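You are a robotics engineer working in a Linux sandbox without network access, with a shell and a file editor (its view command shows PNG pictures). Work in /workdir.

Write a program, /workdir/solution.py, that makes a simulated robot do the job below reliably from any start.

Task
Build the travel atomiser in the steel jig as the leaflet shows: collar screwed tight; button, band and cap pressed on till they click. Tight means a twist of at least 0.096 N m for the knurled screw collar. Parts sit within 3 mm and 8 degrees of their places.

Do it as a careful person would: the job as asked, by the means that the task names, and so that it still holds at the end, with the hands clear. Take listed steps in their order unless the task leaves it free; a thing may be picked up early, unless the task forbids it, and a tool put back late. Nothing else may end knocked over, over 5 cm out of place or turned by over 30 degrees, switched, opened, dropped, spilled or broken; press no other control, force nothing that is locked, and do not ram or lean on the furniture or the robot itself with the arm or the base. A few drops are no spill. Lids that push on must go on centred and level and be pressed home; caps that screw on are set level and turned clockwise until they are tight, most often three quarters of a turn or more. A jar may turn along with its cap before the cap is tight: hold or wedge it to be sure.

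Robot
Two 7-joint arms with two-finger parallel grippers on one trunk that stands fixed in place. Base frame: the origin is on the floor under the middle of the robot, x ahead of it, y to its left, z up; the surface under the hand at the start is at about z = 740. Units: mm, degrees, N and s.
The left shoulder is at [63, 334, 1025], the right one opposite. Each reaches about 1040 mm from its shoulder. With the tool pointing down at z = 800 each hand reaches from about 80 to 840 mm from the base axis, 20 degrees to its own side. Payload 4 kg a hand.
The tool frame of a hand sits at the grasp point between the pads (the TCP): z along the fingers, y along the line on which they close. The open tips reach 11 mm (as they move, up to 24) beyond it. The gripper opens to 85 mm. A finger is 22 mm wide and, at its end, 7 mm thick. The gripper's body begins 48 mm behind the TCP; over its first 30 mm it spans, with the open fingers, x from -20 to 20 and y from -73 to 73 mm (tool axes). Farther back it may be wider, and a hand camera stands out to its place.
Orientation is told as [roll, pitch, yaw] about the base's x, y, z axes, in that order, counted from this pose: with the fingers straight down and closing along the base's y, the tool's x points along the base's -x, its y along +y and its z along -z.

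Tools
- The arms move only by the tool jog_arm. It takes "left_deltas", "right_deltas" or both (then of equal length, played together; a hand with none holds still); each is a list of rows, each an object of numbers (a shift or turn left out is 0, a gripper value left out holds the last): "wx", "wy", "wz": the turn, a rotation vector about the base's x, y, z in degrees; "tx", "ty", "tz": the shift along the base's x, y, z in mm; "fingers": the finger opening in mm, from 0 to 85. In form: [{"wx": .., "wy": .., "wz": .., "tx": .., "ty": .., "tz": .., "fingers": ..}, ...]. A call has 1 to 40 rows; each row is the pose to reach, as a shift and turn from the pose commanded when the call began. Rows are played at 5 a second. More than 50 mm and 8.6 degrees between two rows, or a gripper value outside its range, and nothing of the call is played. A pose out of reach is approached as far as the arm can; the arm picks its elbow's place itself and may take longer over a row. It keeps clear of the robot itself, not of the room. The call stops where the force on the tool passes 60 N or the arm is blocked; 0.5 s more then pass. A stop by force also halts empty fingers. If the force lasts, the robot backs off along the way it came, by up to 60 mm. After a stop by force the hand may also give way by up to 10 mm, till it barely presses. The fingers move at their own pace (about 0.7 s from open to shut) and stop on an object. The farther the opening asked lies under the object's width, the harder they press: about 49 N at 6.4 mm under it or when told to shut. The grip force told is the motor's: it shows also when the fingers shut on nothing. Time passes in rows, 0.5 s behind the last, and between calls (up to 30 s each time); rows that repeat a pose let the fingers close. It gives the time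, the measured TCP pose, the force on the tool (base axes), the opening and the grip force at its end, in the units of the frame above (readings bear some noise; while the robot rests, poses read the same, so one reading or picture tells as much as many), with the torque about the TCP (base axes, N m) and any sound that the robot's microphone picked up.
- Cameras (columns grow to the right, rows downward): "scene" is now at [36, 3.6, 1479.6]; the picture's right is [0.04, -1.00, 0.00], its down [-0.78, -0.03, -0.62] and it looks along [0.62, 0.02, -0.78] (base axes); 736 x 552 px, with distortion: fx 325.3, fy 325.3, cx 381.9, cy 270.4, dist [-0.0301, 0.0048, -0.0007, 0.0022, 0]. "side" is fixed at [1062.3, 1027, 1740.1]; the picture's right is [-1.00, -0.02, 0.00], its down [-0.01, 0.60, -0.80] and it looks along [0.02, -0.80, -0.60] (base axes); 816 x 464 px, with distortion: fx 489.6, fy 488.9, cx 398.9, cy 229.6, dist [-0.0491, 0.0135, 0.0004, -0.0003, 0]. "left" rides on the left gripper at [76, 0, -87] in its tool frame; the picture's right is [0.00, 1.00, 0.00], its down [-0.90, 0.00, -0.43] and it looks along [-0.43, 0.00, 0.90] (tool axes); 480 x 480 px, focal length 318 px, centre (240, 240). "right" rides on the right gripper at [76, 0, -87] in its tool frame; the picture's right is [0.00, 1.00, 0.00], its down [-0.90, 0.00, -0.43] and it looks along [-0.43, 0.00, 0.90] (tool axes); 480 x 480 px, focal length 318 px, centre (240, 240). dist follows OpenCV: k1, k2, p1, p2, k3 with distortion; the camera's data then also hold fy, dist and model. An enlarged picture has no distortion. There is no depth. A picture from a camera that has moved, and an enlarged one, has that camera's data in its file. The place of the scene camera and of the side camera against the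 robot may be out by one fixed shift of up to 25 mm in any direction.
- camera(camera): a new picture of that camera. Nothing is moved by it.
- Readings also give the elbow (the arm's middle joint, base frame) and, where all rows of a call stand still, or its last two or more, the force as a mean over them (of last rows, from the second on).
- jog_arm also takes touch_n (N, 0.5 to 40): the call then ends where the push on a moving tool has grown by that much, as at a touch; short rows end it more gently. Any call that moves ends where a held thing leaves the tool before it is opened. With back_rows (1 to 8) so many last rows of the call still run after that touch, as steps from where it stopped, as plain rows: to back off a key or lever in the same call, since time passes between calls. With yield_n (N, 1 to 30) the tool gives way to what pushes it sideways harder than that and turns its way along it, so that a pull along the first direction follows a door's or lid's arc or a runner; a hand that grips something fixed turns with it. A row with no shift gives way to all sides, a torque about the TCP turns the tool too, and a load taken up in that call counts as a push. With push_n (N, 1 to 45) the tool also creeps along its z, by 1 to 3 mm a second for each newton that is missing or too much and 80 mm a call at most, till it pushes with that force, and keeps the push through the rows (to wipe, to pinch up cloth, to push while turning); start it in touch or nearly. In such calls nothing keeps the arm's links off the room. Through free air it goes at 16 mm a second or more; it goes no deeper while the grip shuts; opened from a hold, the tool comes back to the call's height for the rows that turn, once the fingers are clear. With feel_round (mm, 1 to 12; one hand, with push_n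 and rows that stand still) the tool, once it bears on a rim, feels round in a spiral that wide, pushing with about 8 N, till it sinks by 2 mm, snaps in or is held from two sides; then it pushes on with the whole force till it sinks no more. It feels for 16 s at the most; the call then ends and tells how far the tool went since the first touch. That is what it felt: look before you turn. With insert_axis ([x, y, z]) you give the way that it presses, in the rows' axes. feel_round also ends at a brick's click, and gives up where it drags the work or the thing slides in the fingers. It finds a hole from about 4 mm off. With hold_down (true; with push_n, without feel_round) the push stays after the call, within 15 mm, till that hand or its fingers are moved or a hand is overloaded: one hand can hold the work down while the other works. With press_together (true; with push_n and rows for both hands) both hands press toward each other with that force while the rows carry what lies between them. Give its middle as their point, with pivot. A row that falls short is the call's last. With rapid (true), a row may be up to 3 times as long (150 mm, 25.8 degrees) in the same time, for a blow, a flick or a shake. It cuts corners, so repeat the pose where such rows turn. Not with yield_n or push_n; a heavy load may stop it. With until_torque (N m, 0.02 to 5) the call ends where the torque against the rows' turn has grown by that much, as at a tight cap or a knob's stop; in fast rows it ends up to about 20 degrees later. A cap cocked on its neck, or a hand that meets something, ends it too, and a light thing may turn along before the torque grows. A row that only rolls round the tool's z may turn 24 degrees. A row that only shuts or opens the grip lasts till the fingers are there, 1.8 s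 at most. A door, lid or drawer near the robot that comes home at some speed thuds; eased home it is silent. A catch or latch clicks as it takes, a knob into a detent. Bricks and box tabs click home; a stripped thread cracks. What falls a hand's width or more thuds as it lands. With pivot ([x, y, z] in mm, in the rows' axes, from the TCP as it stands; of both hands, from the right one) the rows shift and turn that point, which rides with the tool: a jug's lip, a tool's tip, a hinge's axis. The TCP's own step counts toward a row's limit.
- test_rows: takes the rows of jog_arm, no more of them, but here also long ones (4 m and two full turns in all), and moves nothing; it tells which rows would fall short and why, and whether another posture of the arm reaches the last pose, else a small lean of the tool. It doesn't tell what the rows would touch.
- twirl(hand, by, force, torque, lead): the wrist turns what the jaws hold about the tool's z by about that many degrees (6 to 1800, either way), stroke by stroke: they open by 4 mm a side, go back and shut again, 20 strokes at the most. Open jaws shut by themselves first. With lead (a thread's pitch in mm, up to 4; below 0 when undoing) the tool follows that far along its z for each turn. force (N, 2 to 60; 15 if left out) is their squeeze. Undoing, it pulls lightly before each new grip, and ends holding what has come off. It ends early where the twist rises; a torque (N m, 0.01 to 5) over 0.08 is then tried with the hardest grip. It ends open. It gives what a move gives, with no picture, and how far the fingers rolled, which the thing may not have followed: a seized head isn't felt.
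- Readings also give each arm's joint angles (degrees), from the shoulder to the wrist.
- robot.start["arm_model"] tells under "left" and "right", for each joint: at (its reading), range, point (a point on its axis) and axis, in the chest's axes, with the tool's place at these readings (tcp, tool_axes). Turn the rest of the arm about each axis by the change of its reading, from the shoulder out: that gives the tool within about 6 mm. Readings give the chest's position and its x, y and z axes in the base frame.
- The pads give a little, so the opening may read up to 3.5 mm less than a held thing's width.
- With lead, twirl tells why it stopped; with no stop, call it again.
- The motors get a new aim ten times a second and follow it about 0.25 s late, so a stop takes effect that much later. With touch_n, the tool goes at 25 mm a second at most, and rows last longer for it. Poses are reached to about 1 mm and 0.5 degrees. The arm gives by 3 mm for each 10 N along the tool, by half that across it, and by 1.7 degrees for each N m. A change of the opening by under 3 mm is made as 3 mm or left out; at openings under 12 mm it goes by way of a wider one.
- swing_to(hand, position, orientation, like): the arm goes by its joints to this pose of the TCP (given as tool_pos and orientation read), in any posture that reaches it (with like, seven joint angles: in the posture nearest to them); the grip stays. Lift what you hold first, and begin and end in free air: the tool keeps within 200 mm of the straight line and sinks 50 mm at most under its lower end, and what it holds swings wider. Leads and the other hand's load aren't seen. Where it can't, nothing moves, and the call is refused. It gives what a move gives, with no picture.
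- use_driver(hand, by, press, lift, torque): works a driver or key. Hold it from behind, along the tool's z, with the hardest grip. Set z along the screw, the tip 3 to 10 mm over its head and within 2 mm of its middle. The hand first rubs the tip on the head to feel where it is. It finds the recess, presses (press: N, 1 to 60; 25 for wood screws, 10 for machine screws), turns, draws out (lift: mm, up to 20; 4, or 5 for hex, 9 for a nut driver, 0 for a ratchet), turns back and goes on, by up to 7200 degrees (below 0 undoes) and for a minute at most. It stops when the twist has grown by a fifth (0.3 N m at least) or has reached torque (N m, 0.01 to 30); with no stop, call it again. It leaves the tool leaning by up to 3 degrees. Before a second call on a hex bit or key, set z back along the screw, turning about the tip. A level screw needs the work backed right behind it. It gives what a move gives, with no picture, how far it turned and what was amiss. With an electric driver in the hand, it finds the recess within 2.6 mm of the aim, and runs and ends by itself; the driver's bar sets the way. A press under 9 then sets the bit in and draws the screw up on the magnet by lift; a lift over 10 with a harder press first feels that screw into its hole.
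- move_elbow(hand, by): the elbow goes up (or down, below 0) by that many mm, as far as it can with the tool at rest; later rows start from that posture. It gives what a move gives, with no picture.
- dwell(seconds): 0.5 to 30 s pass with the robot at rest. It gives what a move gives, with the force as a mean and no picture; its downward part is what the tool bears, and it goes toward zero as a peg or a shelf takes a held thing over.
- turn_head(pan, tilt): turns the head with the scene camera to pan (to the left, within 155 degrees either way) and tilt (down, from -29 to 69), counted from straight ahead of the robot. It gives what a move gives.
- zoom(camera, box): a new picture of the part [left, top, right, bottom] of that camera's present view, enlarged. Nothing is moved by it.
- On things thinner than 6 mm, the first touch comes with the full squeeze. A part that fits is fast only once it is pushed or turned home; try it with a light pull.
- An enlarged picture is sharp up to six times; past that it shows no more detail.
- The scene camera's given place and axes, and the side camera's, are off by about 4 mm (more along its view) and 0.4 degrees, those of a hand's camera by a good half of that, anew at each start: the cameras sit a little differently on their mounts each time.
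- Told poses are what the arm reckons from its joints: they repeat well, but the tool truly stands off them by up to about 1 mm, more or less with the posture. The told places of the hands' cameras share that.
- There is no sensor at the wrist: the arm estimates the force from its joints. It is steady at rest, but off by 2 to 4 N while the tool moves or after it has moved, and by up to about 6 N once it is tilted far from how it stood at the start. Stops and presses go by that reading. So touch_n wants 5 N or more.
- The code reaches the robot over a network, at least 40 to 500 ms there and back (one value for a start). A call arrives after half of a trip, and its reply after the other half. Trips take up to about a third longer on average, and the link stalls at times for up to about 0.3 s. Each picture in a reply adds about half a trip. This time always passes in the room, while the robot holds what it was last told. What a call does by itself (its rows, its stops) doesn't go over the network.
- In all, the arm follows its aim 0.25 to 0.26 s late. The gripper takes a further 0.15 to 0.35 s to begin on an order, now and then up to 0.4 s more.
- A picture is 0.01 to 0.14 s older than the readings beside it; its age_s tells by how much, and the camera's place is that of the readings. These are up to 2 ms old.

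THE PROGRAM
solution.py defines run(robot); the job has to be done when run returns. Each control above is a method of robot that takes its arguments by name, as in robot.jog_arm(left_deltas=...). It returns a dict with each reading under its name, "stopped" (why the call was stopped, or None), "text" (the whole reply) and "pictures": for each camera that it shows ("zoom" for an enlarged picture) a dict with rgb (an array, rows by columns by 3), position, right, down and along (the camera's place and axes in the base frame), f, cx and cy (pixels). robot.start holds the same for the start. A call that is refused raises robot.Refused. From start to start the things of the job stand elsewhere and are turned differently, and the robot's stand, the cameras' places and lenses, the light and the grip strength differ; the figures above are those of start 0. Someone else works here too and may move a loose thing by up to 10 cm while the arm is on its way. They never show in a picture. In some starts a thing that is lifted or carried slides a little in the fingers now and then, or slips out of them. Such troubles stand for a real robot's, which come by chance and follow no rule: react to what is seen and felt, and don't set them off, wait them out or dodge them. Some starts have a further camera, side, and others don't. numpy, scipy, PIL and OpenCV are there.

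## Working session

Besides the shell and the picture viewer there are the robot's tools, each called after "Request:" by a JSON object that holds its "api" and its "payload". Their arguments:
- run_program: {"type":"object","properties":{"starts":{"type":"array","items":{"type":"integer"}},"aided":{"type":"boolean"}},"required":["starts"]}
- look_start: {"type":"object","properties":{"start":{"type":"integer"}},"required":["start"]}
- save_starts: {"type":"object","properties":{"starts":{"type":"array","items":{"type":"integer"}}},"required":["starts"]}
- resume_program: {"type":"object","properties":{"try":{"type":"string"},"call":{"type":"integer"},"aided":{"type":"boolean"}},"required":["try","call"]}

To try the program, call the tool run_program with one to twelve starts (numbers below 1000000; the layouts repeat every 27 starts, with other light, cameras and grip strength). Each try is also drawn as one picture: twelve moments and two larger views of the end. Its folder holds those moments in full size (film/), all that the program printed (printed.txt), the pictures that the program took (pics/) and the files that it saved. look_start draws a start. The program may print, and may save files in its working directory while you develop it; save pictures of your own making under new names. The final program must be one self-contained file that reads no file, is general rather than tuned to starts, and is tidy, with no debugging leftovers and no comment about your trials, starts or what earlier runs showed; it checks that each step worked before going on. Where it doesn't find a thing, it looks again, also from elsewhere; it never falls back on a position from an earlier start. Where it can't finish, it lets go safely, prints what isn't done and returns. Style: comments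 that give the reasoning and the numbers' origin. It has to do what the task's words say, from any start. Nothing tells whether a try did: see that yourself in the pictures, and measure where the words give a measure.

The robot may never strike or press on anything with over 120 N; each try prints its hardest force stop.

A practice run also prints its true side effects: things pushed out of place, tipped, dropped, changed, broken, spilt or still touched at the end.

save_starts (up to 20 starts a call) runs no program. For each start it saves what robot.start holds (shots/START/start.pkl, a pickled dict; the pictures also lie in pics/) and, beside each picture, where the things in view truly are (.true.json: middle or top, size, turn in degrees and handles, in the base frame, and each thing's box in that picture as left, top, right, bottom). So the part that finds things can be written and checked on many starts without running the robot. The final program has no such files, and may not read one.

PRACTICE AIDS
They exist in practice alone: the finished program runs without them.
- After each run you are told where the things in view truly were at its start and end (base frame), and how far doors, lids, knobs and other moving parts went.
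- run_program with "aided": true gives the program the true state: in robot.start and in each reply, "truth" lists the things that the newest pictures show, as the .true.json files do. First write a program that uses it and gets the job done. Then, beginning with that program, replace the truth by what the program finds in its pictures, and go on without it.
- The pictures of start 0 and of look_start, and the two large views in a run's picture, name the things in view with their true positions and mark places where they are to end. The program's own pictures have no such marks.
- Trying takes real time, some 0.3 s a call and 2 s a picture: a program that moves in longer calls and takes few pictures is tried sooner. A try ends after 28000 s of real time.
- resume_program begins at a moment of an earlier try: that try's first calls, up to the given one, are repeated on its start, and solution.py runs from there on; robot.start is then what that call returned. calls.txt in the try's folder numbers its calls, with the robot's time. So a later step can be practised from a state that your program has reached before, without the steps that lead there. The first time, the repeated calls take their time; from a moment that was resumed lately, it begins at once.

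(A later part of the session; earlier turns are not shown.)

```bash
cd /workdir; python3 -c "
import json,glob,pickle
for s in range(30):
    T={}
    for f in glob.glob(f'shots/{s}/pics/*.true.json'):
        for t in json.load(open(f))['things']: T[t['name']]=t
    st=pickle.load(open(f'shots/{s}/start.pkl','rb'))
    print('---',s, st['left_tool_pos'], st['right_tool_pos'], st['left_orientation'], st['right_orientation'],list(st['pictures']))
    for n in sorted(T):
        t=T[n]; print('   %-28s'%n,t['centre'],t['size'],t['yaw'],t['tilt'],t['foot_top_z'], {k:v for k,v in t.items() if k not in ('name','centre','size','yaw','tilt','foot_top_z','box')} or '')
" > truth.txt; head -210 truth.txt
```

```text
--- 0 [509.0, 346.8, 1028.0] [448.8, -100.2, 1092.8] [0.0, 0.0, 0.0] [0.0, 0.0, 0.0] ['scene', 'right', 'left', 'side']
   atomiser leaflet             [387.0, 105.0, 873.0] [420.0, 193.0, 265.0] 92.0 0 [740.0, 1005.0] 
   atomiser parts board         [655.0, 90.0, 777.0] [440.0, 220.0, 74.0] 90.0 0 [740.0, 814.0] 
   atomiser pump                [610.0, 260.0, 795.0] [16.0, 16.0, 79.0] 90.0 0 [756.0, 835.0] 
   copper trim band             [604.0, -226.0, 744.0] [37.0, 37.0, 9.0] -87.0 0 [740.0, 749.0] 
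   knurled screw collar         [683.0, 331.0, 749.0] [22.0, 23.0, 18.0] -153.0 0 [740.0, 758.0] 
   leather case sleeve          [522.0, 126.0, 763.0] [36.0, 36.0, 33.0] -138.0 28 [740.0, 786.0] 
   neck seal                    [715.0, -10.0, 764.0] [15.0, 15.0, 10.0] 90.0 0 [759.0, 769.0] 
   spray button                 [627.0, 326.0, 747.0] [14.0, 14.0, 14.0] 152.0 0 [740.0, 754.0] 
   square atomiser case         [573.0, -62.0, 783.0] [34.0, 34.0, 62.0] 63.0 0 [752.0, 814.0] 
   square refill vial           [569.0, 190.0, 792.0] [23.0, 23.0, 80.0] -162.0 0 [752.0, 832.0] 
   steel atomiser jig           [685.0, 90.0, 764.0] [90.0, 90.0, 24.0] 90.0 0 [752.0, 776.0] 
   tall atomiser cap            [569.0, 269.0, 769.0] [34.0, 34.0, 63.0] 53.0 90 [752.0, 786.0] 
--- 1 [506.5, 195.6, 1027.3] [501.2, -210.0, 1013.7] [0.0, 0.0, 0.0] [0.0, 0.0, 0.0] ['scene', 'right', 'left', 'side']
   atomiser leaflet             [382.0, 32.0, 873.0] [420.0, 193.0, 265.0] 89.0 0 [740.0, 1005.0] 
   atomiser parts board         [655.0, -10.0, 777.0] [440.0, 220.0, 74.0] 90.0 0 [740.0, 814.0] 
   atomiser pump                [610.0, 160.0, 795.0] [16.0, 16.0, 79.0] 90.0 0 [756.0, 835.0] 
   copper trim band             [715.0, -180.0, 756.0] [37.0, 37.0, 9.0] 90.0 0 [752.0, 761.0] 
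   knurled screw collar         [677.0, 246.0, 749.0] [22.0, 23.0, 18.0] 5.0 0 [740.0, 758.0] 
   leather case sleeve          [522.0, -146.0, 763.0] [36.0, 36.0, 33.0] 141.0 16 [740.0, 785.0] 
   neck seal                    [715.0, -110.0, 764.0] [15.0, 15.0, 10.0] 90.0 0 [759.0, 769.0] 
   spray button                 [689.0, 197.0, 759.0] [14.0, 14.0, 14.0] 108.0 0 [752.0, 766.0] 
   square atomiser case         [663.0, -111.0, 783.0] [34.0, 34.0, 62.0] 1.0 0 [752.0, 814.0] 
   square refill vial           [564.0, -46.0, 792.0] [23.0, 23.0, 80.0] -71.0 0 [752.0, 832.0] 
   steel atomiser jig           [685.0, -10.0, 764.0] [90.0, 90.0, 24.0] 90.0 0 [752.0, 776.0] 
   tall atomiser cap            [663.0, 75.0, 769.0] [34.0, 34.0, 63.0] -1.0 90 [752.0, 786.0] 
--- 2 [497.2, 219.8, 1041.1] [400.9, -225.0, 1103.9] [0.0, -0.1, 0.1] [0.1, -0.1, 0.0] ['scene', 'right', 'left', 'side']
   atomiser leaflet             [390.0, -10.0, 873.0] [420.0, 193.0, 265.0] 90.0 0 [740.0, 1005.0] 
   atomiser parts board         [655.0, -10.0, 777.0] [440.0, 220.0, 74.0] 90.0 0 [740.0, 814.0] 
   atomiser pump                [610.0, 160.0, 795.0] [16.0, 16.0, 79.0] 90.0 0 [756.0, 835.0] 
   copper trim band             [635.0, -273.0, 744.0] [37.0, 37.0, 9.0] -41.0 0 [740.0, 749.0] 
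   knurled screw collar         [650.0, 235.0, 751.0] [22.0, 23.0, 18.0] -38.0 90 [740.0, 762.0] 
   leather case sleeve          [521.0, -99.0, 762.0] [36.0, 36.0, 33.0] -115.0 24 [740.0, 784.0] 
   neck seal                    [715.0, -110.0, 764.0] [15.0, 15.0, 10.0] 90.0 0 [759.0, 769.0] 
   spray button                 [572.0, 223.0, 747.0] [14.0, 14.0, 14.0] -172.0 0 [740.0, 754.0] 
   square atomiser case         [578.0, -170.0, 783.0] [34.0, 34.0, 62.0] -3.0 0 [752.0, 814.0] 
   square refill vial           [552.0, 108.0, 792.0] [23.0, 23.0, 80.0] -120.0 0 [752.0, 832.0] 
   steel atomiser jig           [685.0, -10.0, 764.0] [90.0, 90.0, 24.0] 90.0 0 [752.0, 776.0] 
   tall atomiser cap            [628.0, 84.0, 769.0] [34.0, 34.0, 63.0] 2.0 90 [752.0, 786.0] 
--- 3 [536.6, 88.4, 1007.6] [474.6, -385.5, 1051.4] [0.1, -0.1, 0.2] [0.0, -0.1, 0.1] ['scene', 'right', 'left', 'side']
   atomiser leaflet             [386.0, -110.0, 873.0] [420.0, 193.0, 265.0] 91.0 0 [740.0, 1005.0] 
   atomiser parts board         [655.0, -110.0, 777.0] [440.0, 220.0, 74.0] 90.0 0 [740.0, 814.0] 
   atomiser pump                [610.0, 60.0, 795.0] [16.0, 16.0, 79.0] 90.0 0 [756.0, 835.0] 
   copper trim band             [619.0, -394.0, 744.0] [37.0, 37.0, 9.0] -152.0 0 [740.0, 749.0] 
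   knurled screw collar         [573.0, 130.0, 749.0] [22.0, 23.0, 18.0] -12.0 0 [740.0, 758.0] 
   leather case sleeve          [562.0, 32.0, 768.0] [36.0, 36.0, 33.0] 2.0 0 [752.0, 785.0] 
   neck seal                    [715.0, -210.0, 764.0] [15.0, 15.0, 10.0] 90.0 0 [759.0, 769.0] 
   spray button                 [676.0, -247.0, 759.0] [14.0, 14.0, 14.0] 92.0 0 [752.0, 766.0] 
   square atomiser case         [520.0, -237.0, 771.0] [34.0, 34.0, 62.0] -7.0 0 [740.0, 802.0] 
   square refill vial           [528.0, -306.0, 780.0] [23.0, 23.0, 80.0] -96.0 0 [740.0, 820.0] 
   steel atomiser jig           [685.0, -110.0, 764.0] [90.0, 90.0, 24.0] 90.0 0 [752.0, 776.0] 
   tall atomiser cap            [596.0, -215.0, 769.0] [34.0, 34.0, 63.0] 6.0 90 [752.0, 786.0] 
--- 4 [435.4, 147.2, 1077.4] [438.9, -138.0, 1067.0] [0.0, 0.0, 0.0] [0.1, -0.1, 0.0] ['scene', 'right', 'left', 'side']
   atomiser leaflet             [380.0, -7.0, 873.0] [420.0, 193.0, 265.0] 90.0 0 [740.0, 1005.0] 
   atomiser parts board         [655.0, 40.0, 777.0] [440.0, 220.0, 74.0] 90.0 0 [740.0, 814.0] 
   atomiser pump                [610.0, 210.0, 795.0] [16.0, 16.0, 79.0] 90.0 0 [756.0, 835.0] 
   copper trim band             [701.0, -262.0, 744.0] [37.0, 37.0, 9.0] 175.0 0 [740.0, 749.0] 
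   knurled screw collar         [674.0, 230.0, 761.0] [22.0, 23.0, 18.0] 59.0 0 [752.0, 770.0] 
   leather case sleeve          [665.0, -50.0, 768.0] [36.0, 36.0, 33.0] -13.0 0 [752.0, 785.0] 
   neck seal                    [715.0, -60.0, 764.0] [15.0, 15.0, 10.0] 90.0 0 [759.0, 769.0] 
   spray button                 [580.0, 302.0, 747.0] [14.0, 14.0, 14.0] 40.0 0 [740.0, 754.0] 
   square atomiser case         [570.0, -156.0, 783.0] [34.0, 34.0, 62.0] 112.0 0 [752.0, 814.0] 
   square refill vial           [656.0, 149.0, 792.0] [23.0, 23.0, 80.0] -179.0 0 [752.0, 832.0] 
   steel atomiser jig           [685.0, 40.0, 764.0] [90.0, 90.0, 24.0] 90.0 0 [752.0, 776.0] 
   tall atomiser cap            [503.0, -56.0, 757.0] [34.0, 34.0, 63.0] 168.0 90 [740.0, 774.0] 
--- 5 [427.9, 168.3, 1085.5] [507.9, -192.8, 1032.2] [0.0, 0.0, 0.0] [0.0, 0.0, 0.0] ['scene', 'right', 'left', 'side']
   atomiser leaflet             [381.0, -23.0, 873.0] [420.0, 193.0, 265.0] 90.0 0 [740.0, 1005.0] 
   atomiser parts board         [655.0, -10.0, 777.0] [440.0, 220.0, 74.0] 90.0 0 [740.0, 814.0] 
   atomiser pump                [610.0, 160.0, 795.0] [16.0, 16.0, 79.0] 90.0 0 [756.0, 835.0] 
   copper trim band             [541.0, -269.0, 744.0] [37.0, 37.0, 9.0] -176.0 0 [740.0, 749.0] 
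   knurled screw collar         [680.0, -92.0, 761.0] [22.0, 23.0, 18.0] 25.0 0 [752.0, 770.0] 
   leather case sleeve          [520.0, -169.0, 762.0] [36.0, 36.0, 33.0] -19.0 22 [740.0, 784.0] 
   neck seal                    [715.0, -110.0, 764.0] [15.0, 15.0, 10.0] 90.0 0 [759.0, 769.0] 
   spray button                 [541.0, 221.0, 747.0] [14.0, 14.0, 14.0] 95.0 0 [740.0, 754.0] 
   square atomiser case         [585.0, -81.0, 783.0] [34.0, 34.0, 62.0] 1.0 0 [752.0, 814.0] 
   square refill vial           [602.0, 202.0, 792.0] [23.0, 23.0, 80.0] 133.0 0 [752.0, 832.0] 
   steel atomiser jig           [685.0, -10.0, 764.0] [90.0, 90.0, 24.0] 90.0 0 [752.0, 776.0] 
   tall atomiser cap            [531.0, 151.0, 766.0] [34.0, 34.0, 63.0] 180.0 105 [740.0, 791.0] 
--- 6 [444.0, 116.4, 1091.3] [489.1, -392.8, 1052.4] [0.0, 0.1, 0.1] [0.0, -0.1, 0.0] ['scene', 'right', 'left', 'side']
   atomiser leaflet             [440.0, -110.0, 873.0] [420.0, 193.0, 265.0] 90.0 0 [740.0, 1005.0] 
   atomiser pump                [660.0, 60.0, 795.0] [16.0, 16.0, 79.0] 90.0 0 [756.0, 835.0] 
   copper trim band             [740.0, -335.0, 754.0] [37.0, 37.0, 9.0] -176.0 32 [740.0, 769.0] 
   knurled screw collar         [726.0, 127.0, 749.0] [22.0, 23.0, 18.0] -93.0 0 [740.0, 758.0] 
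   leather case sleeve          [647.0, -328.0, 768.0] [36.0, 36.0, 33.0] -2.0 0 [752.0, 785.0] 
   neck seal                    [765.0, -210.0, 764.0] [15.0, 15.0, 10.0] 90.0 0 [759.0, 769.0] 
   spray button                 [771.0, 151.0, 747.0] [14.0, 14.0, 14.0] -144.0 0 [740.0, 754.0] 
   square atomiser case         [631.0, -158.0, 783.0] [34.0, 34.0, 62.0] 86.0 0 [752.0, 814.0] 
   square refill vial           [646.0, -233.0, 792.0] [23.0, 23.0, 80.0] -114.0 0 [752.0, 832.0] 
   tall atomiser cap            [571.0, -246.0, 764.0] [34.0, 34.0, 63.0] -180.0 80 [740.0, 788.0] 
--- 7 [421.4, 183.3, 1069.6] [518.1, -163.2, 1024.9] [0.0, 0.0, -0.1] [0.0, 0.1, 0.1] ['scene', 'right', 'left', 'side']
   atomiser leaflet             [398.0, 46.0, 873.0] [420.0, 193.0, 265.0] 90.0 0 [740.0, 1005.0] 
   atomiser parts board         [655.0, 40.0, 777.0] [440.0, 220.0, 74.0] 90.0 0 [740.0, 814.0] 
   atomiser pump                [610.0, 210.0, 795.0] [16.0, 16.0, 79.0] 90.0 0 [756.0, 835.0] 
   copper trim band             [571.0, -229.0, 744.0] [37.0, 37.0, 9.0] -66.0 0 [740.0, 749.0] 
   knurled screw collar         [603.0, 279.0, 749.0] [22.0, 23.0, 18.0] 101.0 0 [740.0, 758.0] 
   leather case sleeve          [519.0, -28.0, 758.0] [36.0, 36.0, 33.0] 102.0 90 [740.0, 776.0] 
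   neck seal                    [715.0, -60.0, 764.0] [15.0, 15.0, 10.0] 90.0 0 [759.0, 769.0] 
   spray button                 [680.0, 110.0, 759.0] [14.0, 14.0, 14.0] -28.0 0 [752.0, 766.0] 
   square atomiser case         [514.0, 57.0, 769.0] [34.0, 34.0, 62.0] -91.0 63 [740.0, 798.0] 
   square refill vial           [501.0, 99.0, 775.0] [23.0, 23.0, 80.0] -91.0 48 [739.0, 810.0] 
   steel atomiser jig           [685.0, 40.0, 764.0] [90.0, 90.0, 24.0] 90.0 0 [752.0, 776.0] 
   tall atomiser cap            [657.0, -56.0, 769.0] [34.0, 34.0, 63.0] -23.0 90 [752.0, 786.0] 
--- 8 [488.1, 237.3, 1058.2] [438.5, -137.6, 1099.2] [0.1, 0.0, 0.0] [0.1, -0.1, -0.1] ['scene', 'right', 'left', 'side']
   atomiser parts board         [645.0, 10.0, 777.0] [440.0, 220.0, 74.0] -90.0 0 [740.0, 814.0] 
   atomiser pump                [690.0, -160.0, 795.0] [16.0, 16.0, 79.0] -90.0 0 [756.0, 835.0] 
   copper trim band             [614.0, -77.0, 756.0] [37.0, 37.0, 9.0] 40.0 0 [752.0, 761.0] 
   knurled screw collar         [633.0, -248.0, 749.0] [22.0, 23.0, 18.0] -144.0 0 [740.0, 758.0] 
   leather case sleeve          [742.0, 183.0, 768.0] [36.0, 36.0, 33.0] -90.0 0 [752.0, 785.0] 
   neck seal                    [585.0, 110.0, 764.0] [15.0, 15.0, 10.0] -90.0 0 [759.0, 769.0] 
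   spray button                 [624.0, -178.0, 759.0] [14.0, 14.0, 14.0] 15.0 0 [752.0, 766.0] 
   square atomiser case         [689.0, 126.0, 783.0] [34.0, 34.0, 62.0] 113.0 0 [752.0, 814.0] 
   square refill vial           [728.0, 67.0, 792.0] [23.0, 23.0, 80.0] 31.0 0 [752.0, 832.0] 
   steel atomiser jig           [615.0, 10.0, 764.0] [90.0, 90.0, 24.0] -90.0 0 [752.0, 776.0] 
   tall atomiser cap            [786.0, -148.0, 763.0] [34.0, 34.0, 63.0] -12.0 102 [740.0, 787.0] 
--- 9 [288.5, 593.6, 1104.3] [432.1, -155.8, 1062.9] [0.0, 0.0, 0.0] [0.1, 0.0, 0.1] ['scene', 'right', 'left', 'side']
   atomiser leaflet             [439.0, 151.0, 873.0] [420.0, 193.0, 265.0] 87.0 0 [740.0, 1005.0] 
   atomiser pump                [660.0, 260.0, 795.0] [16.0, 16.0, 79.0] 90.0 0 [756.0, 835.0] 
   copper trim band             [674.0, -146.0, 751.0] [37.0, 37.0, 9.0] -89.0 21 [740.0, 761.0] 
   knurled screw collar         [622.0, 346.0, 749.0] [22.0, 23.0, 18.0] 35.0 0 [740.0, 758.0] 
   leather case sleeve          [597.0, -89.0, 768.0] [36.0, 36.0, 33.0] 151.0 0 [752.0, 785.0] 
   neck seal                    [765.0, -10.0, 764.0] [15.0, 15.0, 10.0] 90.0 0 [759.0, 769.0] 
   spray button                 [751.0, 280.0, 759.0] [14.0, 14.0, 14.0] 126.0 0 [752.0, 766.0] 
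   square atomiser case         [714.0, -40.0, 783.0] [34.0, 34.0, 62.0] 79.0 0 [752.0, 814.0] 
   square refill vial           [705.0, 295.0, 792.0] [23.0, 23.0, 80.0] -2.0 0 [752.0, 832.0] 
   tall atomiser cap            [708.0, 189.0, 769.0] [34.0, 34.0, 63.0] 19.0 90 [752.0, 786.0] 
--- 10 [403.4, 221.6, 1088.9] [499.8, -213.0, 1012.6] [0.0, 0.0, 0.1] [0.0, 0.0, 0.0] ['scene', 'right', 'left', 'side']
   atomiser leaflet             [397.0, -42.0, 873.0] [420.0, 193.0, 265.0] 93.0 0 [740.0, 1005.0] 
   atomiser parts board         [655.0, -10.0, 777.0] [440.0, 220.0, 74.0] 90.0 0 [740.0, 814.0] 
   atomiser pump                [610.0, 160.0, 795.0] [16.0, 16.0, 79.0] 90.0 0 [756.0, 835.0] 
   copper trim band             [716.0, -304.0, 744.0] [37.0, 37.0, 9.0] 175.0 0 [740.0, 749.0] 
   knurled screw collar         [662.0, 241.0, 749.0] [22.0, 23.0, 18.0] -10.0 0 [740.0, 758.0] 
   leather case sleeve          [573.0, -41.0, 768.0] [36.0, 36.0, 33.0] -119.0 0 [752.0, 785.0] 
   neck seal                    [715.0, -110.0, 764.0] [15.0, 15.0, 10.0] 90.0 0 [759.0, 769.0] 
   spray button                 [701.0, 218.0, 747.0] [14.0, 14.0, 14.0] -45.0 0 [740.0, 754.0] 
   square atomiser case         [547.0, 111.0, 783.0] [34.0, 34.0, 62.0] -172.0 0 [752.0, 814.0] 
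   square refill vial           [607.0, -195.0, 792.0] [23.0, 23.0, 80.0] 26.0 0 [752.0, 832.0] 
   steel atomiser jig           [685.0, -10.0, 764.0] [90.0, 90.0, 24.0] 90.0 0 [752.0, 776.0] 
   tall atomiser cap            [508.0, 194.0, 757.0] [34.0, 34.0, 63.0] -176.0 90 [740.0, 774.0] 
--- 11 [463.3, 286.0, 1061.8] [425.5, -175.1, 1078.5] [0.0, -0.2, 0.0] [0.0, 0.0, 0.0] ['scene', 'right', 'left', 'side']
   atomiser leaflet             [426.0, 61.0, 873.0] [420.0, 193.0, 265.0] 89.0 0 [740.0, 1005.0] 
   atomiser parts board         [705.0, 90.0, 777.0] [440.0, 220.0, 74.0] 90.0 0 [740.0, 814.0] 
   atomiser pump                [660.0, 260.0, 795.0] [16.0, 16.0, 79.0] 90.0 0 [756.0, 835.0] 
   copper trim band             [737.0, -146.0, 752.0] [37.0, 37.0, 9.0] -149.0 17 [740.0, 763.0] 
   knurled screw collar         [604.0, 342.0, 749.0] [22.0, 23.0, 18.0] 113.0 0 [740.0, 758.0] 
   leather case sleeve          [630.0, -112.0, 768.0] [36.0, 36.0, 33.0] 95.0 0 [752.0, 785.0] 
   neck seal                    [765.0, -10.0, 764.0] [15.0, 15.0, 10.0] 90.0 0 [759.0, 769.0] 
   spray button                 [644.0, 319.0, 747.0] [14.0, 14.0, 14.0] 75.0 0 [740.0, 754.0] 
   square atomiser case         [555.0, -89.0, 756.0] [34.0, 34.0, 62.0] -133.0 93 [738.0, 775.0] 
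   square refill vial           [657.0, 88.0, 792.0] [23.0, 23.0, 80.0] 0.0 0 [752.0, 832.0] 
   steel atomiser jig           [735.0, 90.0, 764.0] [90.0, 90.0, 24.0] 90.0 0 [752.0, 776.0] 
   tall atomiser cap            [597.0, 51.0, 769.0] [34.0, 34.0, 63.0] 180.0 90 [752.0, 786.0] 
--- 12 [443.9, 119.7, 1074.7] [469.7, -274.5, 1038.6] [0.0, -0.1, 0.0] [-0.1, 0.0, -0.2] ['scene', 'right', 'left', 'side']
   atomiser leaflet             [437.0, -34.0, 873.0] [420.0, 193.0, 265.0] 92.0 0 [740.0, 1005.0] 
   atomiser parts board         [705.0, -60.0, 777.0] [440.0, 220.0, 74.0] 90.0 0 [740.0, 814.0] 
   atomiser pump                [660.0, 110.0, 795.0] [16.0, 16.0, 79.0] 90.0 0 [756.0, 835.0] 
   copper trim band             [625.0, -294.0, 752.0] [37.0, 37.0, 9.0] 130.0 18 [740.0, 764.0] 
   knurled screw collar         [716.0, -256.0, 761.0] [22.0, 23.0, 18.0] 126.0 0 [752.0, 770.0] 
   leather case sleeve          [634.0, -31.0, 768.0] [36.0, 36.0, 33.0] -139.0 0 [752.0, 785.0] 
   neck seal                    [765.0, -160.0, 764.0] [15.0, 15.0, 10.0] 90.0 0 [759.0, 769.0] 
   spray button                 [659.0, 176.0, 747.0] [14.0, 14.0, 14.0] -49.0 0 [740.0, 754.0] 
   square atomiser case         [704.0, -180.0, 783.0] [34.0, 34.0, 62.0] 11.0 0 [752.0, 814.0] 
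   square refill vial           [556.0, 138.0, 763.0] [23.0, 23.0, 80.0] -174.0 74 [740.0, 785.0] 
   steel atomiser jig           [735.0, -60.0, 764.0] [90.0, 90.0, 24.0] 90.0 0 [752.0, 776.0] 
   tall atomiser cap            [610.0, -219.0, 769.0] [34.0, 34.0, 63.0] -19.0 90 [752.0, 786.0] 
--- 13 [431.1, 159.5, 1096.5] [489.1, -238.0, 1010.2] [0.0, 0.0, 0.0] [0.0, -0.1, 0.0] ['scene', 'right', 'left', 'side']
   atomiser leaflet             [402.0, 54.0, 873.0] [420.0, 193.0, 265.0] 89.0 0 [740.0, 1005.0] 
   atomiser parts board         [655.0, -10.0, 777.0] [440.0, 220.0, 74.0] 90.0 0 [740.0, 814.0] 
   atomiser pump                [610.0, 160.0, 795.0] [16.0, 16.0, 79.0] 90.0 0 [756.0, 835.0] 
   copper trim band             [623.0, -327.0, 744.0] [37.0, 37.0, 9.0] -133.0 0 [740.0, 749.0] 
   knurled screw collar         [668.0, 251.0, 749.0] [22.0, 23.0, 18.0] -76.0 0 [740.0, 758.0] 
   leather case sleeve          [558.0, 74.0, 768.0] [36.0, 36.0, 33.0] 149.0 0 [752.0, 785.0] 
   neck seal                    [715.0, -110.0, 764.0] [15.0, 15.0, 10.0] 90.0 0 [759.0, 769.0] 
   spray button                 [683.0, 202.0, 759.0] [14.0, 14.0, 14.0] 132.0 0 [752.0, 766.0] 
   square atomiser case         [572.0, -7.0, 783.0] [34.0, 34.0, 62.0] -40.0 0 [752.0, 814.0] 
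   square refill vial           [572.0, 157.0, 792.0] [23.0, 23.0, 80.0] -112.0 0 [752.0, 832.0] 
   steel atomiser jig           [685.0, -10.0, 764.0] [90.0, 90.0, 24.0] 90.0 0 [752.0, 776.0] 
   tall atomiser cap            [512.0, -208.0, 763.0] [34.0, 34.0, 63.0] 180.0 79 [740.0, 786.0] 
--- 14 [444.1, 117.9, 1099.7] [411.2, -205.4, 1099.2] [0.0, 0.1, 0.1] [0.0, -0.1, 0.0] ['scene', 'right', 'left', 'side']
   atomiser leaflet             [440.0, -60.0, 873.0] [420.0, 193.0, 265.0] 90.0 0 [740.0, 1005.0] 
   atomiser pump                [660.0, 110.0, 795.0] [16.0, 16.0, 79.0] 90.0 0 [756.0, 835.0] 
   copper trim band             [710.0, -363.0, 744.0] [37.0, 37.0, 9.0] 152.0 0 [740.0, 749.0] 
   knurled screw collar         [717.0, -159.0, 761.0] [22.0, 23.0, 18.0] -143.0 0 [752.0, 770.0] 
   leather case sleeve          [573.0, 24.0, 762.0] [36.0, 36.0, 33.0] 68.0 26 [740.0, 785.0] 
   neck seal                    [765.0, -160.0, 764.0] [15.0, 15.0, 10.0] 90.0 0 [759.0, 769.0] 
   spray button                 [616.0, 172.0, 747.0] [14.0, 14.0, 14.0] -24.0 0 [740.0, 754.0] 
   square atomiser case         [601.0, -245.0, 783.0] [34.0, 34.0, 62.0] 10.0 0 [752.0, 814.0] 
   square refill vial           [565.0, -112.0, 780.0] [23.0, 23.0, 80.0] -160.0 0 [740.0, 820.0] 
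   tall atomiser cap            [611.0, -97.0, 769.0] [34.0, 34.0, 63.0] -171.0 90 [752.0, 786.0] 
--- 15 [410.3, 207.6, 1082.6] [449.2, -97.5, 1078.2] [0.0, -0.1, 0.0] [0.0, 0.0, 0.0] ['scene', 'right', 'left', 'side']
   atomiser leaflet             [452.0, 47.0, 873.0] [420.0, 193.0, 265.0] 88.0 0 [740.0, 1005.0] 
   atomiser pump                [660.0, 260.0, 795.0] [16.0, 16.0, 79.0] 90.0 0 [756.0, 835.0] 
   copper trim band             [695.0, -148.0, 751.0] [37.0, 37.0, 9.0] 18.0 17 [740.0, 762.0] 
   knurled screw collar         [655.0, 355.0, 749.0] [22.0, 23.0, 18.0] -98.0 0 [740.0, 758.0] 
   leather case sleeve          [615.0, 258.0, 768.0] [36.0, 36.0, 33.0] 102.0 0 [752.0, 785.0] 
   neck seal                    [765.0, -10.0, 764.0] [15.0, 15.0, 10.0] 90.0 0 [759.0, 769.0] 
   spray button                 [634.0, 343.0, 747.0] [14.0, 14.0, 14.0] -121.0 90 [739.0, 755.0] 
   square atomiser case         [633.0, -102.0, 783.0] [34.0, 34.0, 62.0] -73.0 0 [752.0, 814.0] 
   square refill vial           [662.0, -9.0, 792.0] [23.0, 23.0, 80.0] 47.0 0 [752.0, 832.0] 
   tall atomiser cap            [607.0, 45.0, 769.0] [34.0, 34.0, 63.0] -178.0 90 [752.0, 786.0] 
--- 16 [505.5, 277.8, 1041.1] [502.4, -207.7, 1043.0] [-0.1, 0.0, 0.2] [0.1, -0.1, 0.0] ['scene', 'right', 'left', 'side']
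   atomiser leaflet             [384.0, 28.0, 873.0] [420.0, 193.0, 265.0] 89.0 0 [740.0, 1005.0] 
   atomiser parts board         [655.0, 40.0, 777.0] [440.0, 220.0, 74.0] 90.0 0 [740.0, 814.0] 
   atomiser pump                [610.0, 210.0, 795.0] [16.0, 16.0, 79.0] 90.0 0 [756.0, 835.0] 
   copper trim band             [618.0, -193.0, 752.0] [37.0, 37.0, 9.0] 101.0 21 [740.0, 763.0] 
   knurled screw collar         [665.0, 202.0, 761.0] [22.0, 23.0, 18.0] -17.0 0 [752.0, 770.0] 
   leather case sleeve          [599.0, -108.0, 768.0] [36.0, 36.0, 33.0] -88.0 0 [752.0, 785.0] 
   neck seal                    [715.0, -60.0, 764.0] [15.0, 15.0, 10.0] 90.0 0 [759.0, 769.0] 
   spray button                 [657.0, 294.0, 747.0] [14.0, 14.0, 14.0] -89.0 0 [740.0, 754.0] 
   square atomiser case         [523.0, -88.0, 771.0] [34.0, 34.0, 62.0] -13.0 0 [740.0, 802.0] 
   square refill vial           [586.0, 98.0, 792.0] [23.0, 23.0, 80.0] 4.0 0 [752.0, 832.0] 
```

```bash
cd /workdir; tail -n +209 truth.txt
```

```text
   square atomiser case         [523.0, -88.0, 771.0] [34.0, 34.0, 62.0] -13.0 0 [740.0, 802.0] 
   square refill vial           [586.0, 98.0, 792.0] [23.0, 23.0, 80.0] 4.0 0 [752.0, 832.0] 
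   steel atomiser jig           [685.0, 40.0, 764.0] [90.0, 90.0, 24.0] 90.0 0 [752.0, 776.0] 
   tall atomiser cap            [557.0, 7.0, 769.0] [34.0, 34.0, 63.0] -147.0 90 [752.0, 786.0] 
--- 17 [449.8, 96.1, 1051.3] [428.0, -335.4, 1084.0] [0.0, 0.1, 0.1] [-0.2, 0.0, 0.1] ['scene', 'right', 'left', 'side']
   atomiser leaflet             [443.0, -138.0, 873.0] [420.0, 193.0, 265.0] 93.0 0 [740.0, 1005.0] 
   atomiser parts board         [705.0, -110.0, 777.0] [440.0, 220.0, 74.0] 90.0 0 [740.0, 814.0] 
   atomiser pump                [660.0, 60.0, 795.0] [16.0, 16.0, 79.0] 90.0 0 [756.0, 835.0] 
   copper trim band             [683.0, -348.0, 751.0] [37.0, 37.0, 9.0] -19.0 17 [740.0, 762.0] 
   knurled screw collar         [702.0, 125.0, 754.0] [22.0, 23.0, 18.0] 2.0 34 [738.0, 769.0] 
   leather case sleeve          [600.0, -309.0, 768.0] [36.0, 36.0, 33.0] -138.0 0 [752.0, 785.0] 
   neck seal                    [765.0, -210.0, 764.0] [15.0, 15.0, 10.0] 90.0 0 [759.0, 769.0] 
   spray button                 [750.0, 101.0, 759.0] [14.0, 14.0, 14.0] 103.0 0 [752.0, 766.0] 
   square atomiser case         [596.0, -208.0, 783.0] [34.0, 34.0, 62.0] -146.0 0 [752.0, 814.0] 
   square refill vial           [616.0, 95.0, 792.0] [23.0, 23.0, 80.0] -22.0 0 [752.0, 832.0] 
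   tall atomiser cap            [586.0, -63.0, 767.0] [34.0, 34.0, 63.0] -180.0 98 [740.0, 793.0] 
--- 18 [495.8, 222.5, 1061.7] [415.9, -197.3, 1077.9] [0.0, 0.0, 0.0] [0.1, -0.1, -0.1] ['scene', 'right', 'left', 'side']
   atomiser parts board         [645.0, 10.0, 777.0] [440.0, 220.0, 74.0] -90.0 0 [740.0, 814.0] 
   atomiser pump                [690.0, -160.0, 795.0] [16.0, 16.0, 79.0] -90.0 0 [756.0, 835.0] 
   copper trim band             [628.0, 106.0, 756.0] [37.0, 37.0, 9.0] -103.0 0 [752.0, 761.0] 
   knurled screw collar         [627.0, -177.0, 761.0] [22.0, 23.0, 18.0] -35.0 0 [752.0, 770.0] 
   leather case sleeve          [718.0, 95.0, 768.0] [36.0, 36.0, 33.0] -19.0 0 [752.0, 785.0] 
   neck seal                    [585.0, 110.0, 764.0] [15.0, 15.0, 10.0] -90.0 0 [759.0, 769.0] 
   spray button                 [653.0, -220.0, 747.0] [14.0, 14.0, 14.0] 161.0 0 [740.0, 754.0] 
   square atomiser case         [785.0, 208.0, 775.0] [34.0, 34.0, 62.0] -149.0 23 [740.0, 810.0] 
   square refill vial           [661.0, -118.0, 792.0] [23.0, 23.0, 80.0] 73.0 0 [752.0, 832.0] 
   steel atomiser jig           [615.0, 10.0, 764.0] [90.0, 90.0, 24.0] -90.0 0 [752.0, 776.0] 
   tall atomiser cap            [768.0, -177.0, 765.0] [34.0, 34.0, 63.0] 0.0 98 [740.0, 791.0] 
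--- 19 [434.9, 148.9, 1089.0] [465.1, -282.8, 1073.2] [0.0, 0.0, 0.0] [0.0, -0.1, -0.1] ['scene', 'right', 'left', 'side']
   atomiser leaflet             [438.0, -52.0, 873.0] [420.0, 193.0, 265.0] 91.0 0 [740.0, 1005.0] 
   atomiser pump                [660.0, 110.0, 795.0] [16.0, 16.0, 79.0] 90.0 0 [756.0, 835.0] 
   copper trim band             [689.0, -322.0, 744.0] [37.0, 37.0, 9.0] -31.0 0 [740.0, 749.0] 
   knurled screw collar         [609.0, 182.0, 749.0] [22.0, 23.0, 18.0] 57.0 0 [740.0, 758.0] 
   leather case sleeve          [568.0, -136.0, 756.0] [36.0, 36.0, 33.0] -14.0 0 [740.0, 773.0] 
   neck seal                    [765.0, -160.0, 764.0] [15.0, 15.0, 10.0] 90.0 0 [759.0, 769.0] 
   spray button                 [760.0, 145.0, 759.0] [14.0, 14.0, 14.0] 99.0 0 [752.0, 766.0] 
   square atomiser case         [620.0, -217.0, 783.0] [34.0, 34.0, 62.0] 36.0 0 [752.0, 814.0] 
   square refill vial           [706.0, -235.0, 792.0] [23.0, 23.0, 80.0] 139.0 0 [752.0, 832.0] 
   tall atomiser cap            [627.0, -25.0, 769.0] [34.0, 34.0, 63.0] 38.0 90 [752.0, 786.0] 
--- 20 [439.0, 137.5, 1063.4] [512.5, -180.3, 1026.4] [0.0, 0.0, 0.0] [0.0, 0.0, 0.0] ['scene', 'right', 'left', 'side']
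   atomiser leaflet             [399.0, -11.0, 873.0] [420.0, 193.0, 265.0] 93.0 0 [740.0, 1005.0] 
   atomiser parts board         [655.0, -60.0, 777.0] [440.0, 220.0, 74.0] 90.0 0 [740.0, 814.0] 
   atomiser pump                [610.0, 110.0, 795.0] [16.0, 16.0, 79.0] 90.0 0 [756.0, 835.0] 
   copper trim band             [689.0, -226.0, 756.0] [37.0, 37.0, 9.0] -31.0 0 [752.0, 761.0] 
   knurled screw collar         [715.0, 40.0, 761.0] [22.0, 23.0, 18.0] 90.0 0 [752.0, 770.0] 
   leather case sleeve          [660.0, 55.0, 768.0] [36.0, 36.0, 33.0] -125.0 0 [752.0, 785.0] 
   neck seal                    [715.0, -160.0, 764.0] [15.0, 15.0, 10.0] 90.0 0 [759.0, 769.0] 
   spray button                 [604.0, 178.0, 747.0] [14.0, 14.0, 14.0] -10.0 90 [737.0, 757.0] 
   square atomiser case         [589.0, 63.0, 783.0] [34.0, 34.0, 62.0] 32.0 0 [752.0, 814.0] 
   square refill vial           [644.0, 156.0, 792.0] [23.0, 23.0, 80.0] -119.0 0 [752.0, 832.0] 
   steel atomiser jig           [685.0, -60.0, 764.0] [90.0, 90.0, 24.0] 90.0 0 [752.0, 776.0] 
   tall atomiser cap            [589.0, -206.0, 769.0] [34.0, 34.0, 63.0] 4.0 90 [752.0, 786.0] 
--- 21 [419.9, 186.1, 1075.1] [431.4, -159.5, 1070.5] [0.0, 0.1, -0.1] [0.0, 0.0, 0.0] ['scene', 'right', 'left', 'side']
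   atomiser leaflet             [382.0, 71.0, 873.0] [420.0, 193.0, 265.0] 88.0 0 [740.0, 1005.0] 
   atomiser parts board         [655.0, 40.0, 777.0] [440.0, 220.0, 74.0] 90.0 0 [740.0, 814.0] 
   atomiser pump                [610.0, 210.0, 795.0] [16.0, 16.0, 79.0] 90.0 0 [756.0, 835.0] 
   copper trim band             [671.0, -242.0, 744.0] [37.0, 37.0, 9.0] -149.0 0 [740.0, 749.0] 
   knurled screw collar         [690.0, 222.0, 761.0] [22.0, 23.0, 18.0] -40.0 0 [752.0, 770.0] 
   leather case sleeve          [557.0, -92.0, 768.0] [36.0, 36.0, 33.0] 92.0 0 [752.0, 785.0] 
   neck seal                    [715.0, -60.0, 764.0] [15.0, 15.0, 10.0] 90.0 0 [759.0, 769.0] 
   spray button                 [605.0, 304.0, 747.0] [14.0, 14.0, 14.0] -87.0 0 [740.0, 754.0] 
   square atomiser case         [664.0, 141.0, 783.0] [34.0, 34.0, 62.0] -100.0 0 [752.0, 814.0] 
   square refill vial           [603.0, 94.0, 792.0] [23.0, 23.0, 80.0] 14.0 0 [752.0, 832.0] 
   steel atomiser jig           [685.0, 40.0, 764.0] [90.0, 90.0, 24.0] 90.0 0 [752.0, 776.0] 
   tall atomiser cap            [536.0, 60.0, 767.0] [34.0, 34.0, 63.0] 180.0 80 [740.0, 793.0] 
--- 22 [501.2, 209.5, 1015.4] [487.3, -240.5, 1051.8] [0.0, 0.0, 0.0] [0.1, -0.1, 0.0] ['scene', 'right', 'left', 'side']
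   atomiser leaflet             [381.0, -32.0, 873.0] [420.0, 193.0, 265.0] 89.0 0 [740.0, 1005.0] 
   atomiser parts board         [655.0, -10.0, 777.0] [440.0, 220.0, 74.0] 90.0 0 [740.0, 814.0] 
   atomiser pump                [610.0, 160.0, 795.0] [16.0, 16.0, 79.0] 90.0 0 [756.0, 835.0] 
   copper trim band             [564.0, -243.0, 752.0] [37.0, 37.0, 9.0] -19.0 20 [740.0, 764.0] 
   knurled screw collar         [559.0, 236.0, 749.0] [22.0, 23.0, 18.0] 121.0 0 [740.0, 758.0] 
   leather case sleeve          [638.0, 78.0, 768.0] [36.0, 36.0, 33.0] 1.0 0 [752.0, 785.0] 
   neck seal                    [715.0, -110.0, 764.0] [15.0, 15.0, 10.0] 90.0 0 [759.0, 769.0] 
   spray button                 [677.0, 247.0, 747.0] [14.0, 14.0, 14.0] -161.0 0 [740.0, 754.0] 
   square atomiser case         [648.0, -202.0, 783.0] [34.0, 34.0, 62.0] 33.0 0 [752.0, 814.0] 
   square refill vial           [625.0, 206.0, 792.0] [23.0, 23.0, 80.0] 160.0 0 [752.0, 832.0] 
   steel atomiser jig           [685.0, -10.0, 764.0] [90.0, 90.0, 24.0] 90.0 0 [752.0, 776.0] 
   tall atomiser cap            [529.0, -162.0, 765.0] [34.0, 34.0, 63.0] -180.0 103 [740.0, 791.0] 
--- 23 [507.0, 195.2, 1021.6] [466.6, -280.5, 1067.0] [0.0, 0.0, 0.0] [0.0, -0.1, -0.1] ['scene', 'right', 'left', 'side']
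   atomiser leaflet             [385.0, -106.0, 873.0] [420.0, 193.0, 265.0] 89.0 0 [740.0, 1005.0] 
   atomiser parts board         [655.0, -110.0, 777.0] [440.0, 220.0, 74.0] 90.0 0 [740.0, 814.0] 
   atomiser pump                [610.0, 60.0, 795.0] [16.0, 16.0, 79.0] 90.0 0 [756.0, 835.0] 
   copper trim band             [707.0, -348.0, 751.0] [37.0, 37.0, 9.0] 65.0 17 [740.0, 763.0] 
   knurled screw collar         [706.0, 7.0, 761.0] [22.0, 23.0, 18.0] 33.0 0 [752.0, 770.0] 
   leather case sleeve          [576.0, -210.0, 768.0] [36.0, 36.0, 33.0] 67.0 0 [752.0, 785.0] 
   neck seal                    [715.0, -210.0, 764.0] [15.0, 15.0, 10.0] 90.0 0 [759.0, 769.0] 
   spray button                 [615.0, 138.0, 747.0] [14.0, 14.0, 14.0] -147.0 0 [740.0, 754.0] 
   square atomiser case         [569.0, 55.0, 783.0] [34.0, 34.0, 62.0] 11.0 0 [752.0, 814.0] 
   square refill vial           [638.0, -221.0, 792.0] [23.0, 23.0, 80.0] -36.0 0 [752.0, 832.0] 
   steel atomiser jig           [685.0, -110.0, 764.0] [90.0, 90.0, 24.0] 90.0 0 [752.0, 776.0] 
   tall atomiser cap            [520.0, -106.0, 764.0] [34.0, 34.0, 63.0] -180.0 81 [740.0, 788.0] 
--- 24 [472.4, 268.7, 1075.0] [515.3, -173.7, 1015.4] [0.0, 0.0, 0.0] [-0.1, 0.1, 0.0] ['scene', 'right', 'left', 'side']
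   atomiser parts board         [645.0, 10.0, 777.0] [440.0, 220.0, 74.0] -90.0 0 [740.0, 814.0] 
   atomiser pump                [690.0, -160.0, 795.0] [16.0, 16.0, 79.0] -90.0 0 [756.0, 835.0] 
   copper trim band             [608.0, 209.0, 756.0] [37.0, 37.0, 9.0] 149.0 0 [752.0, 761.0] 
   knurled screw collar         [630.0, 91.0, 761.0] [22.0, 23.0, 18.0] 100.0 0 [752.0, 770.0] 
   leather case sleeve          [754.0, -80.0, 768.0] [36.0, 36.0, 33.0] -169.0 0 [752.0, 785.0] 
   neck seal                    [585.0, 110.0, 764.0] [15.0, 15.0, 10.0] -90.0 0 [759.0, 769.0] 
   spray button                 [692.0, -220.0, 747.0] [14.0, 14.0, 14.0] -52.0 0 [740.0, 754.0] 
   square atomiser case         [694.0, 229.0, 783.0] [34.0, 34.0, 62.0] -111.0 0 [752.0, 814.0] 
   square refill vial           [795.0, 111.0, 762.0] [23.0, 23.0, 80.0] 96.0 74 [740.0, 784.0] 
   steel atomiser jig           [615.0, 10.0, 764.0] [90.0, 90.0, 24.0] -90.0 0 [752.0, 776.0] 
   tall atomiser cap            [716.0, 50.0, 769.0] [34.0, 34.0, 63.0] -165.0 90 [752.0, 786.0] 
--- 25 [490.2, 233.2, 1001.7] [508.7, -191.7, 1029.7] [0.0, -0.1, -0.1] [0.0, 0.0, 0.0] ['scene', 'right', 'left', 'side']
   atomiser leaflet             [377.0, 101.0, 873.0] [420.0, 193.0, 265.0] 90.0 0 [740.0, 1005.0] 
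   atomiser parts board         [655.0, -10.0, 777.0] [440.0, 220.0, 74.0] 90.0 0 [740.0, 814.0] 
   atomiser pump                [610.0, 160.0, 795.0] [16.0, 16.0, 79.0] 90.0 0 [756.0, 835.0] 
   copper trim band             [667.0, -242.0, 752.0] [37.0, 37.0, 9.0] 20.0 21 [740.0, 765.0] 
   knurled screw collar         [724.0, 225.0, 749.0] [22.0, 23.0, 18.0] -48.0 0 [740.0, 758.0] 
   leather case sleeve          [604.0, 63.0, 768.0] [36.0, 36.0, 33.0] -93.0 0 [752.0, 785.0] 
   neck seal                    [715.0, -110.0, 764.0] [15.0, 15.0, 10.0] 90.0 0 [759.0, 769.0] 
   spray button                 [674.0, 218.0, 747.0] [14.0, 14.0, 14.0] -20.0 0 [740.0, 754.0] 
   square atomiser case         [584.0, -69.0, 783.0] [34.0, 34.0, 62.0] -131.0 0 [752.0, 814.0] 
   square refill vial           [570.0, 130.0, 792.0] [23.0, 23.0, 80.0] -35.0 0 [752.0, 832.0] 
   steel atomiser jig           [685.0, -10.0, 764.0] [90.0, 90.0, 24.0] 90.0 0 [752.0, 776.0] 
   tall atomiser cap            [521.0, -173.0, 762.0] [34.0, 34.0, 63.0] -174.0 90 [740.0, 784.0] 
--- 26 [441.2, 128.4, 1044.6] [456.2, -296.0, 1039.7] [0.0, 0.0, -0.1] [0.0, -0.1, 0.0] ['scene', 'right', 'left', 'side']
   atomiser leaflet             [390.0, -60.0, 873.0] [420.0, 193.0, 265.0] 90.0 0 [740.0, 1005.0] 
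   atomiser parts board         [655.0, -60.0, 777.0] [440.0, 220.0, 74.0] 90.0 0 [740.0, 814.0] 
   atomiser pump                [610.0, 110.0, 795.0] [16.0, 16.0, 79.0] 90.0 0 [756.0, 835.0] 
   copper trim band             [652.0, -339.0, 744.0] [37.0, 37.0, 9.0] 91.0 0 [740.0, 749.0] 
   knurled screw collar         [682.0, 19.0, 761.0] [22.0, 23.0, 18.0] -135.0 0 [752.0, 770.0] 
   leather case sleeve          [655.0, -218.0, 768.0] [36.0, 36.0, 33.0] 2.0 0 [752.0, 785.0] 
   neck seal                    [715.0, -160.0, 764.0] [15.0, 15.0, 10.0] 90.0 0 [759.0, 769.0] 
   spray button                 [576.0, 179.0, 747.0] [14.0, 14.0, 14.0] -159.0 0 [740.0, 754.0] 
   square atomiser case         [514.0, -21.0, 775.0] [34.0, 34.0, 62.0] -35.0 22 [740.0, 810.0] 
   square refill vial           [609.0, -161.0, 792.0] [23.0, 23.0, 80.0] -42.0 0 [752.0, 832.0] 
   steel atomiser jig           [685.0, -60.0, 764.0] [90.0, 90.0, 24.0] 90.0 0 [752.0, 776.0] 
   tall atomiser cap            [507.0, -144.0, 757.0] [34.0, 34.0, 63.0] 180.0 90 [740.0, 774.0] 
--- 27 [508.9, 276.5, 1023.0] [453.9, -77.7, 1045.4] [0.0, 0.0, 0.0] [0.1, -0.1, 0.0] ['scene', 'right', 'left', 'side']
   atomiser leaflet             [387.0, 104.0, 873.0] [420.0, 193.0, 265.0] 92.0 0 [740.0, 1005.0] 
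   atomiser parts board         [655.0, 90.0, 777.0] [440.0, 220.0, 74.0] 90.0 0 [740.0, 814.0] 
   atomiser pump                [610.0, 260.0, 795.0] [16.0, 16.0, 79.0] 90.0 0 [756.0, 835.0] 
   copper trim band             [604.0, -226.0, 744.0] [37.0, 37.0, 9.0] -87.0 0 [740.0, 749.0] 
   knurled screw collar         [683.0, 331.0, 749.0] [22.0, 23.0, 18.0] -153.0 0 [740.0, 758.0] 
   leather case sleeve          [522.0, 125.0, 763.0] [36.0, 36.0, 33.0] -138.0 28 [740.0, 786.0] 
   neck seal                    [715.0, -10.0, 764.0] [15.0, 15.0, 10.0] 90.0 0 [759.0, 769.0] 
   spray button                 [627.0, 326.0, 747.0] [14.0, 14.0, 14.0] 152.0 0 [740.0, 754.0] 
   square atomiser case         [573.0, -62.0, 783.0] [34.0, 34.0, 62.0] 63.0 0 [752.0, 814.0] 
   square refill vial           [569.0, 190.0, 792.0] [23.0, 23.0, 80.0] -162.0 0 [752.0, 832.0] 
   steel atomiser jig           [685.0, 90.0, 764.0] [90.0, 90.0, 24.0] 90.0 0 [752.0, 776.0] 
   tall atomiser cap            [569.0, 269.0, 769.0] [34.0, 34.0, 63.0] 53.0 90 [752.0, 786.0] 
--- 28 [429.1, 165.5, 1060.8] [474.0, -265.8, 1006.6] [0.0, 0.0, 0.0] [0.0, -0.1, 0.0] ['scene', 'right', 'left', 'side']
   atomiser leaflet             [382.0, 32.0, 873.0] [420.0, 193.0, 265.0] 89.0 0 [740.0, 1005.0] 
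   atomiser parts board         [655.0, -10.0, 777.0] [440.0, 220.0, 74.0] 90.0 0 [740.0, 814.0] 
   atomiser pump                [610.0, 160.0, 795.0] [16.0, 16.0, 79.0] 90.0 0 [756.0, 835.0] 
   copper trim band             [715.0, -180.0, 756.0] [37.0, 37.0, 9.0] 90.0 0 [752.0, 761.0] 
   knurled screw collar         [677.0, 246.0, 749.0] [22.0, 23.0, 18.0] 5.0 0 [740.0, 758.0] 
   leather case sleeve          [522.0, -146.0, 763.0] [36.0, 36.0, 33.0] 141.0 16 [740.0, 785.0] 
   neck seal                    [715.0, -110.0, 764.0] [15.0, 15.0, 10.0] 90.0 0 [759.0, 769.0] 
   spray button                 [689.0, 197.0, 759.0] [14.0, 14.0, 14.0] 108.0 0 [752.0, 766.0] 
   square atomiser case         [663.0, -111.0, 783.0] [34.0, 34.0, 62.0] 1.0 0 [752.0, 814.0] 
   square refill vial           [564.0, -46.0, 792.0] [23.0, 23.0, 80.0] -71.0 0 [752.0, 832.0] 
   steel atomiser jig           [685.0, -10.0, 764.0] [90.0, 90.0, 24.0] 90.0 0 [752.0, 776.0] 
   tall atomiser cap            [663.0, 75.0, 769.0] [34.0, 34.0, 63.0] -1.0 90 [752.0, 786.0] 
--- 29 [521.0, 154.8, 1018.2] [511.3, -183.0, 1026.7] [0.0, 0.0, 0.0] [0.0, 0.1, 0.1] ['scene', 'right', 'left', 'side']
   atomiser leaflet             [390.0, -10.0, 873.0] [420.0, 193.0, 265.0] 90.0 0 [740.0, 1005.0] 
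   atomiser parts board         [655.0, -10.0, 777.0] [440.0, 220.0, 74.0] 90.0 0 [740.0, 814.0] 
   atomiser pump                [610.0, 160.0, 795.0] [16.0, 16.0, 79.0] 90.0 0 [756.0, 835.0] 
   copper trim band             [635.0, -273.0, 744.0] [37.0, 37.0, 9.0] -41.0 0 [740.0, 749.0] 
   knurled screw collar         [650.0, 234.0, 751.0] [22.0, 23.0, 18.0] -38.0 90 [740.0, 762.0] 
   leather case sleeve          [521.0, -99.0, 762.0] [36.0, 36.0, 33.0] -115.0 24 [740.0, 784.0] 
   neck seal                    [715.0, -110.0, 764.0] [15.0, 15.0, 10.0] 90.0 0 [759.0, 769.0] 
   spray button                 [572.0, 223.0, 747.0] [14.0, 14.0, 14.0] -173.0 0 [740.0, 754.0] 
   square atomiser case         [578.0, -170.0, 783.0] [34.0, 34.0, 62.0] -3.0 0 [752.0, 814.0] 
   square refill vial           [552.0, 108.0, 792.0] [23.0, 23.0, 80.0] -120.0 0 [752.0, 832.0] 
   steel atomiser jig           [685.0, -10.0, 764.0] [90.0, 90.0, 24.0] 90.0 0 [752.0, 776.0] 
   tall atomiser cap            [628.0, 84.0, 769.0] [34.0, 34.0, 63.0] 2.0 90 [752.0, 786.0] 
```

Request:
{"api": "look_start", "payload": {"start": 8}}

```text
t: 0.0
left_tool_pos: [488.1, 237.3, 1058.2]
left_orientation: [0.1, 0.0, 0.0]
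left_contact_force: [0.0, 0.0, 0.0]
left_torque: [0.0, 0.0, 0.0]
left_grip_width: 85.3
left_gripper_force: 0.0
left_joint angles: [-7.0, 20.3, -27.8, 81.9, 9.5, 80.2, 159.1]
left_elbow: [201.1, 353.8, 1421.1]
right_tool_pos: [438.5, -137.6, 1099.2]
right_orientation: [0.1, -0.1, -0.1]
right_contact_force: [0.0, 0.0, 0.0]
right_torque: [0.0, 0.0, 0.0]
right_grip_width: 85.3
right_gripper_force: 0.1
right_joint angles: [5.6, 17.7, -30.2, 78.1, 8.8, 86.4, 144.8]
right_elbow: [185.0, -324.0, 1427.0]
chest position: [-0.0, -0.1, 1024.8]
chest axes: [[1.0, -0.0002, 0.0], [0.0002, 1.0, 0.0], [0.0, 0.0, 1.0]]
head pan, tilt: [-1.7, 48.3]
pictures: runs/003_start8/pics/000_scene.png, runs/003_start8/pics/000_right.png, runs/003_start8/pics/000_left.png, runs/003_start8/pics/000_side.png
```

View /workdir/runs/003_start8/pics/000_scene.png

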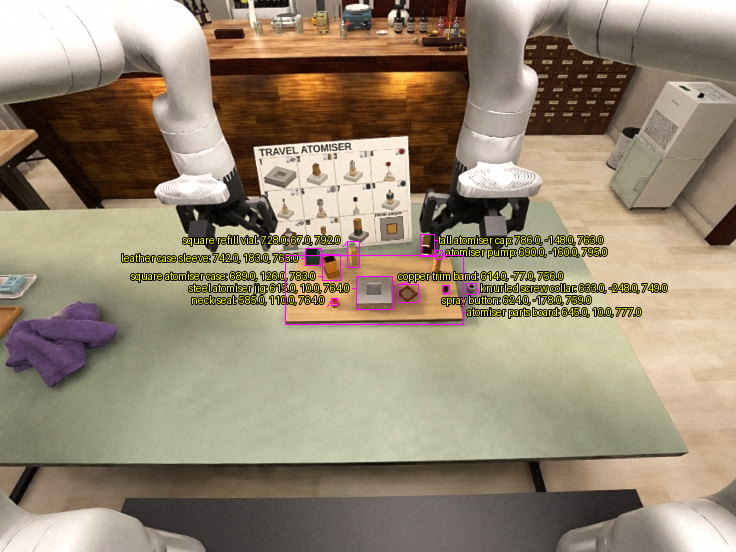

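```bash
cd /workdir; mkdir -p tmp; python3 -c "
import cv2,numpy as np
for a,b in ((0,15),(15,27)):
    ims=[]
    for s in range(a,b):
        im=cv2.imread(f'shots/{s}/pics/000_scene.png')
        im=cv2.resize(im,(512,384)); cv2.putText(im,str(s),(5,25),0,1,(0,0,255),2); ims.append(im)
    while len(ims)%4: ims.append(ims[0]*0)
    cv2.imwrite(f'tmp/m{a}.png',np.vstack([np.hstack(ims[i:i+4]) for i in range(0,len(ims),4)]))
"
```

```text
(no output)
```

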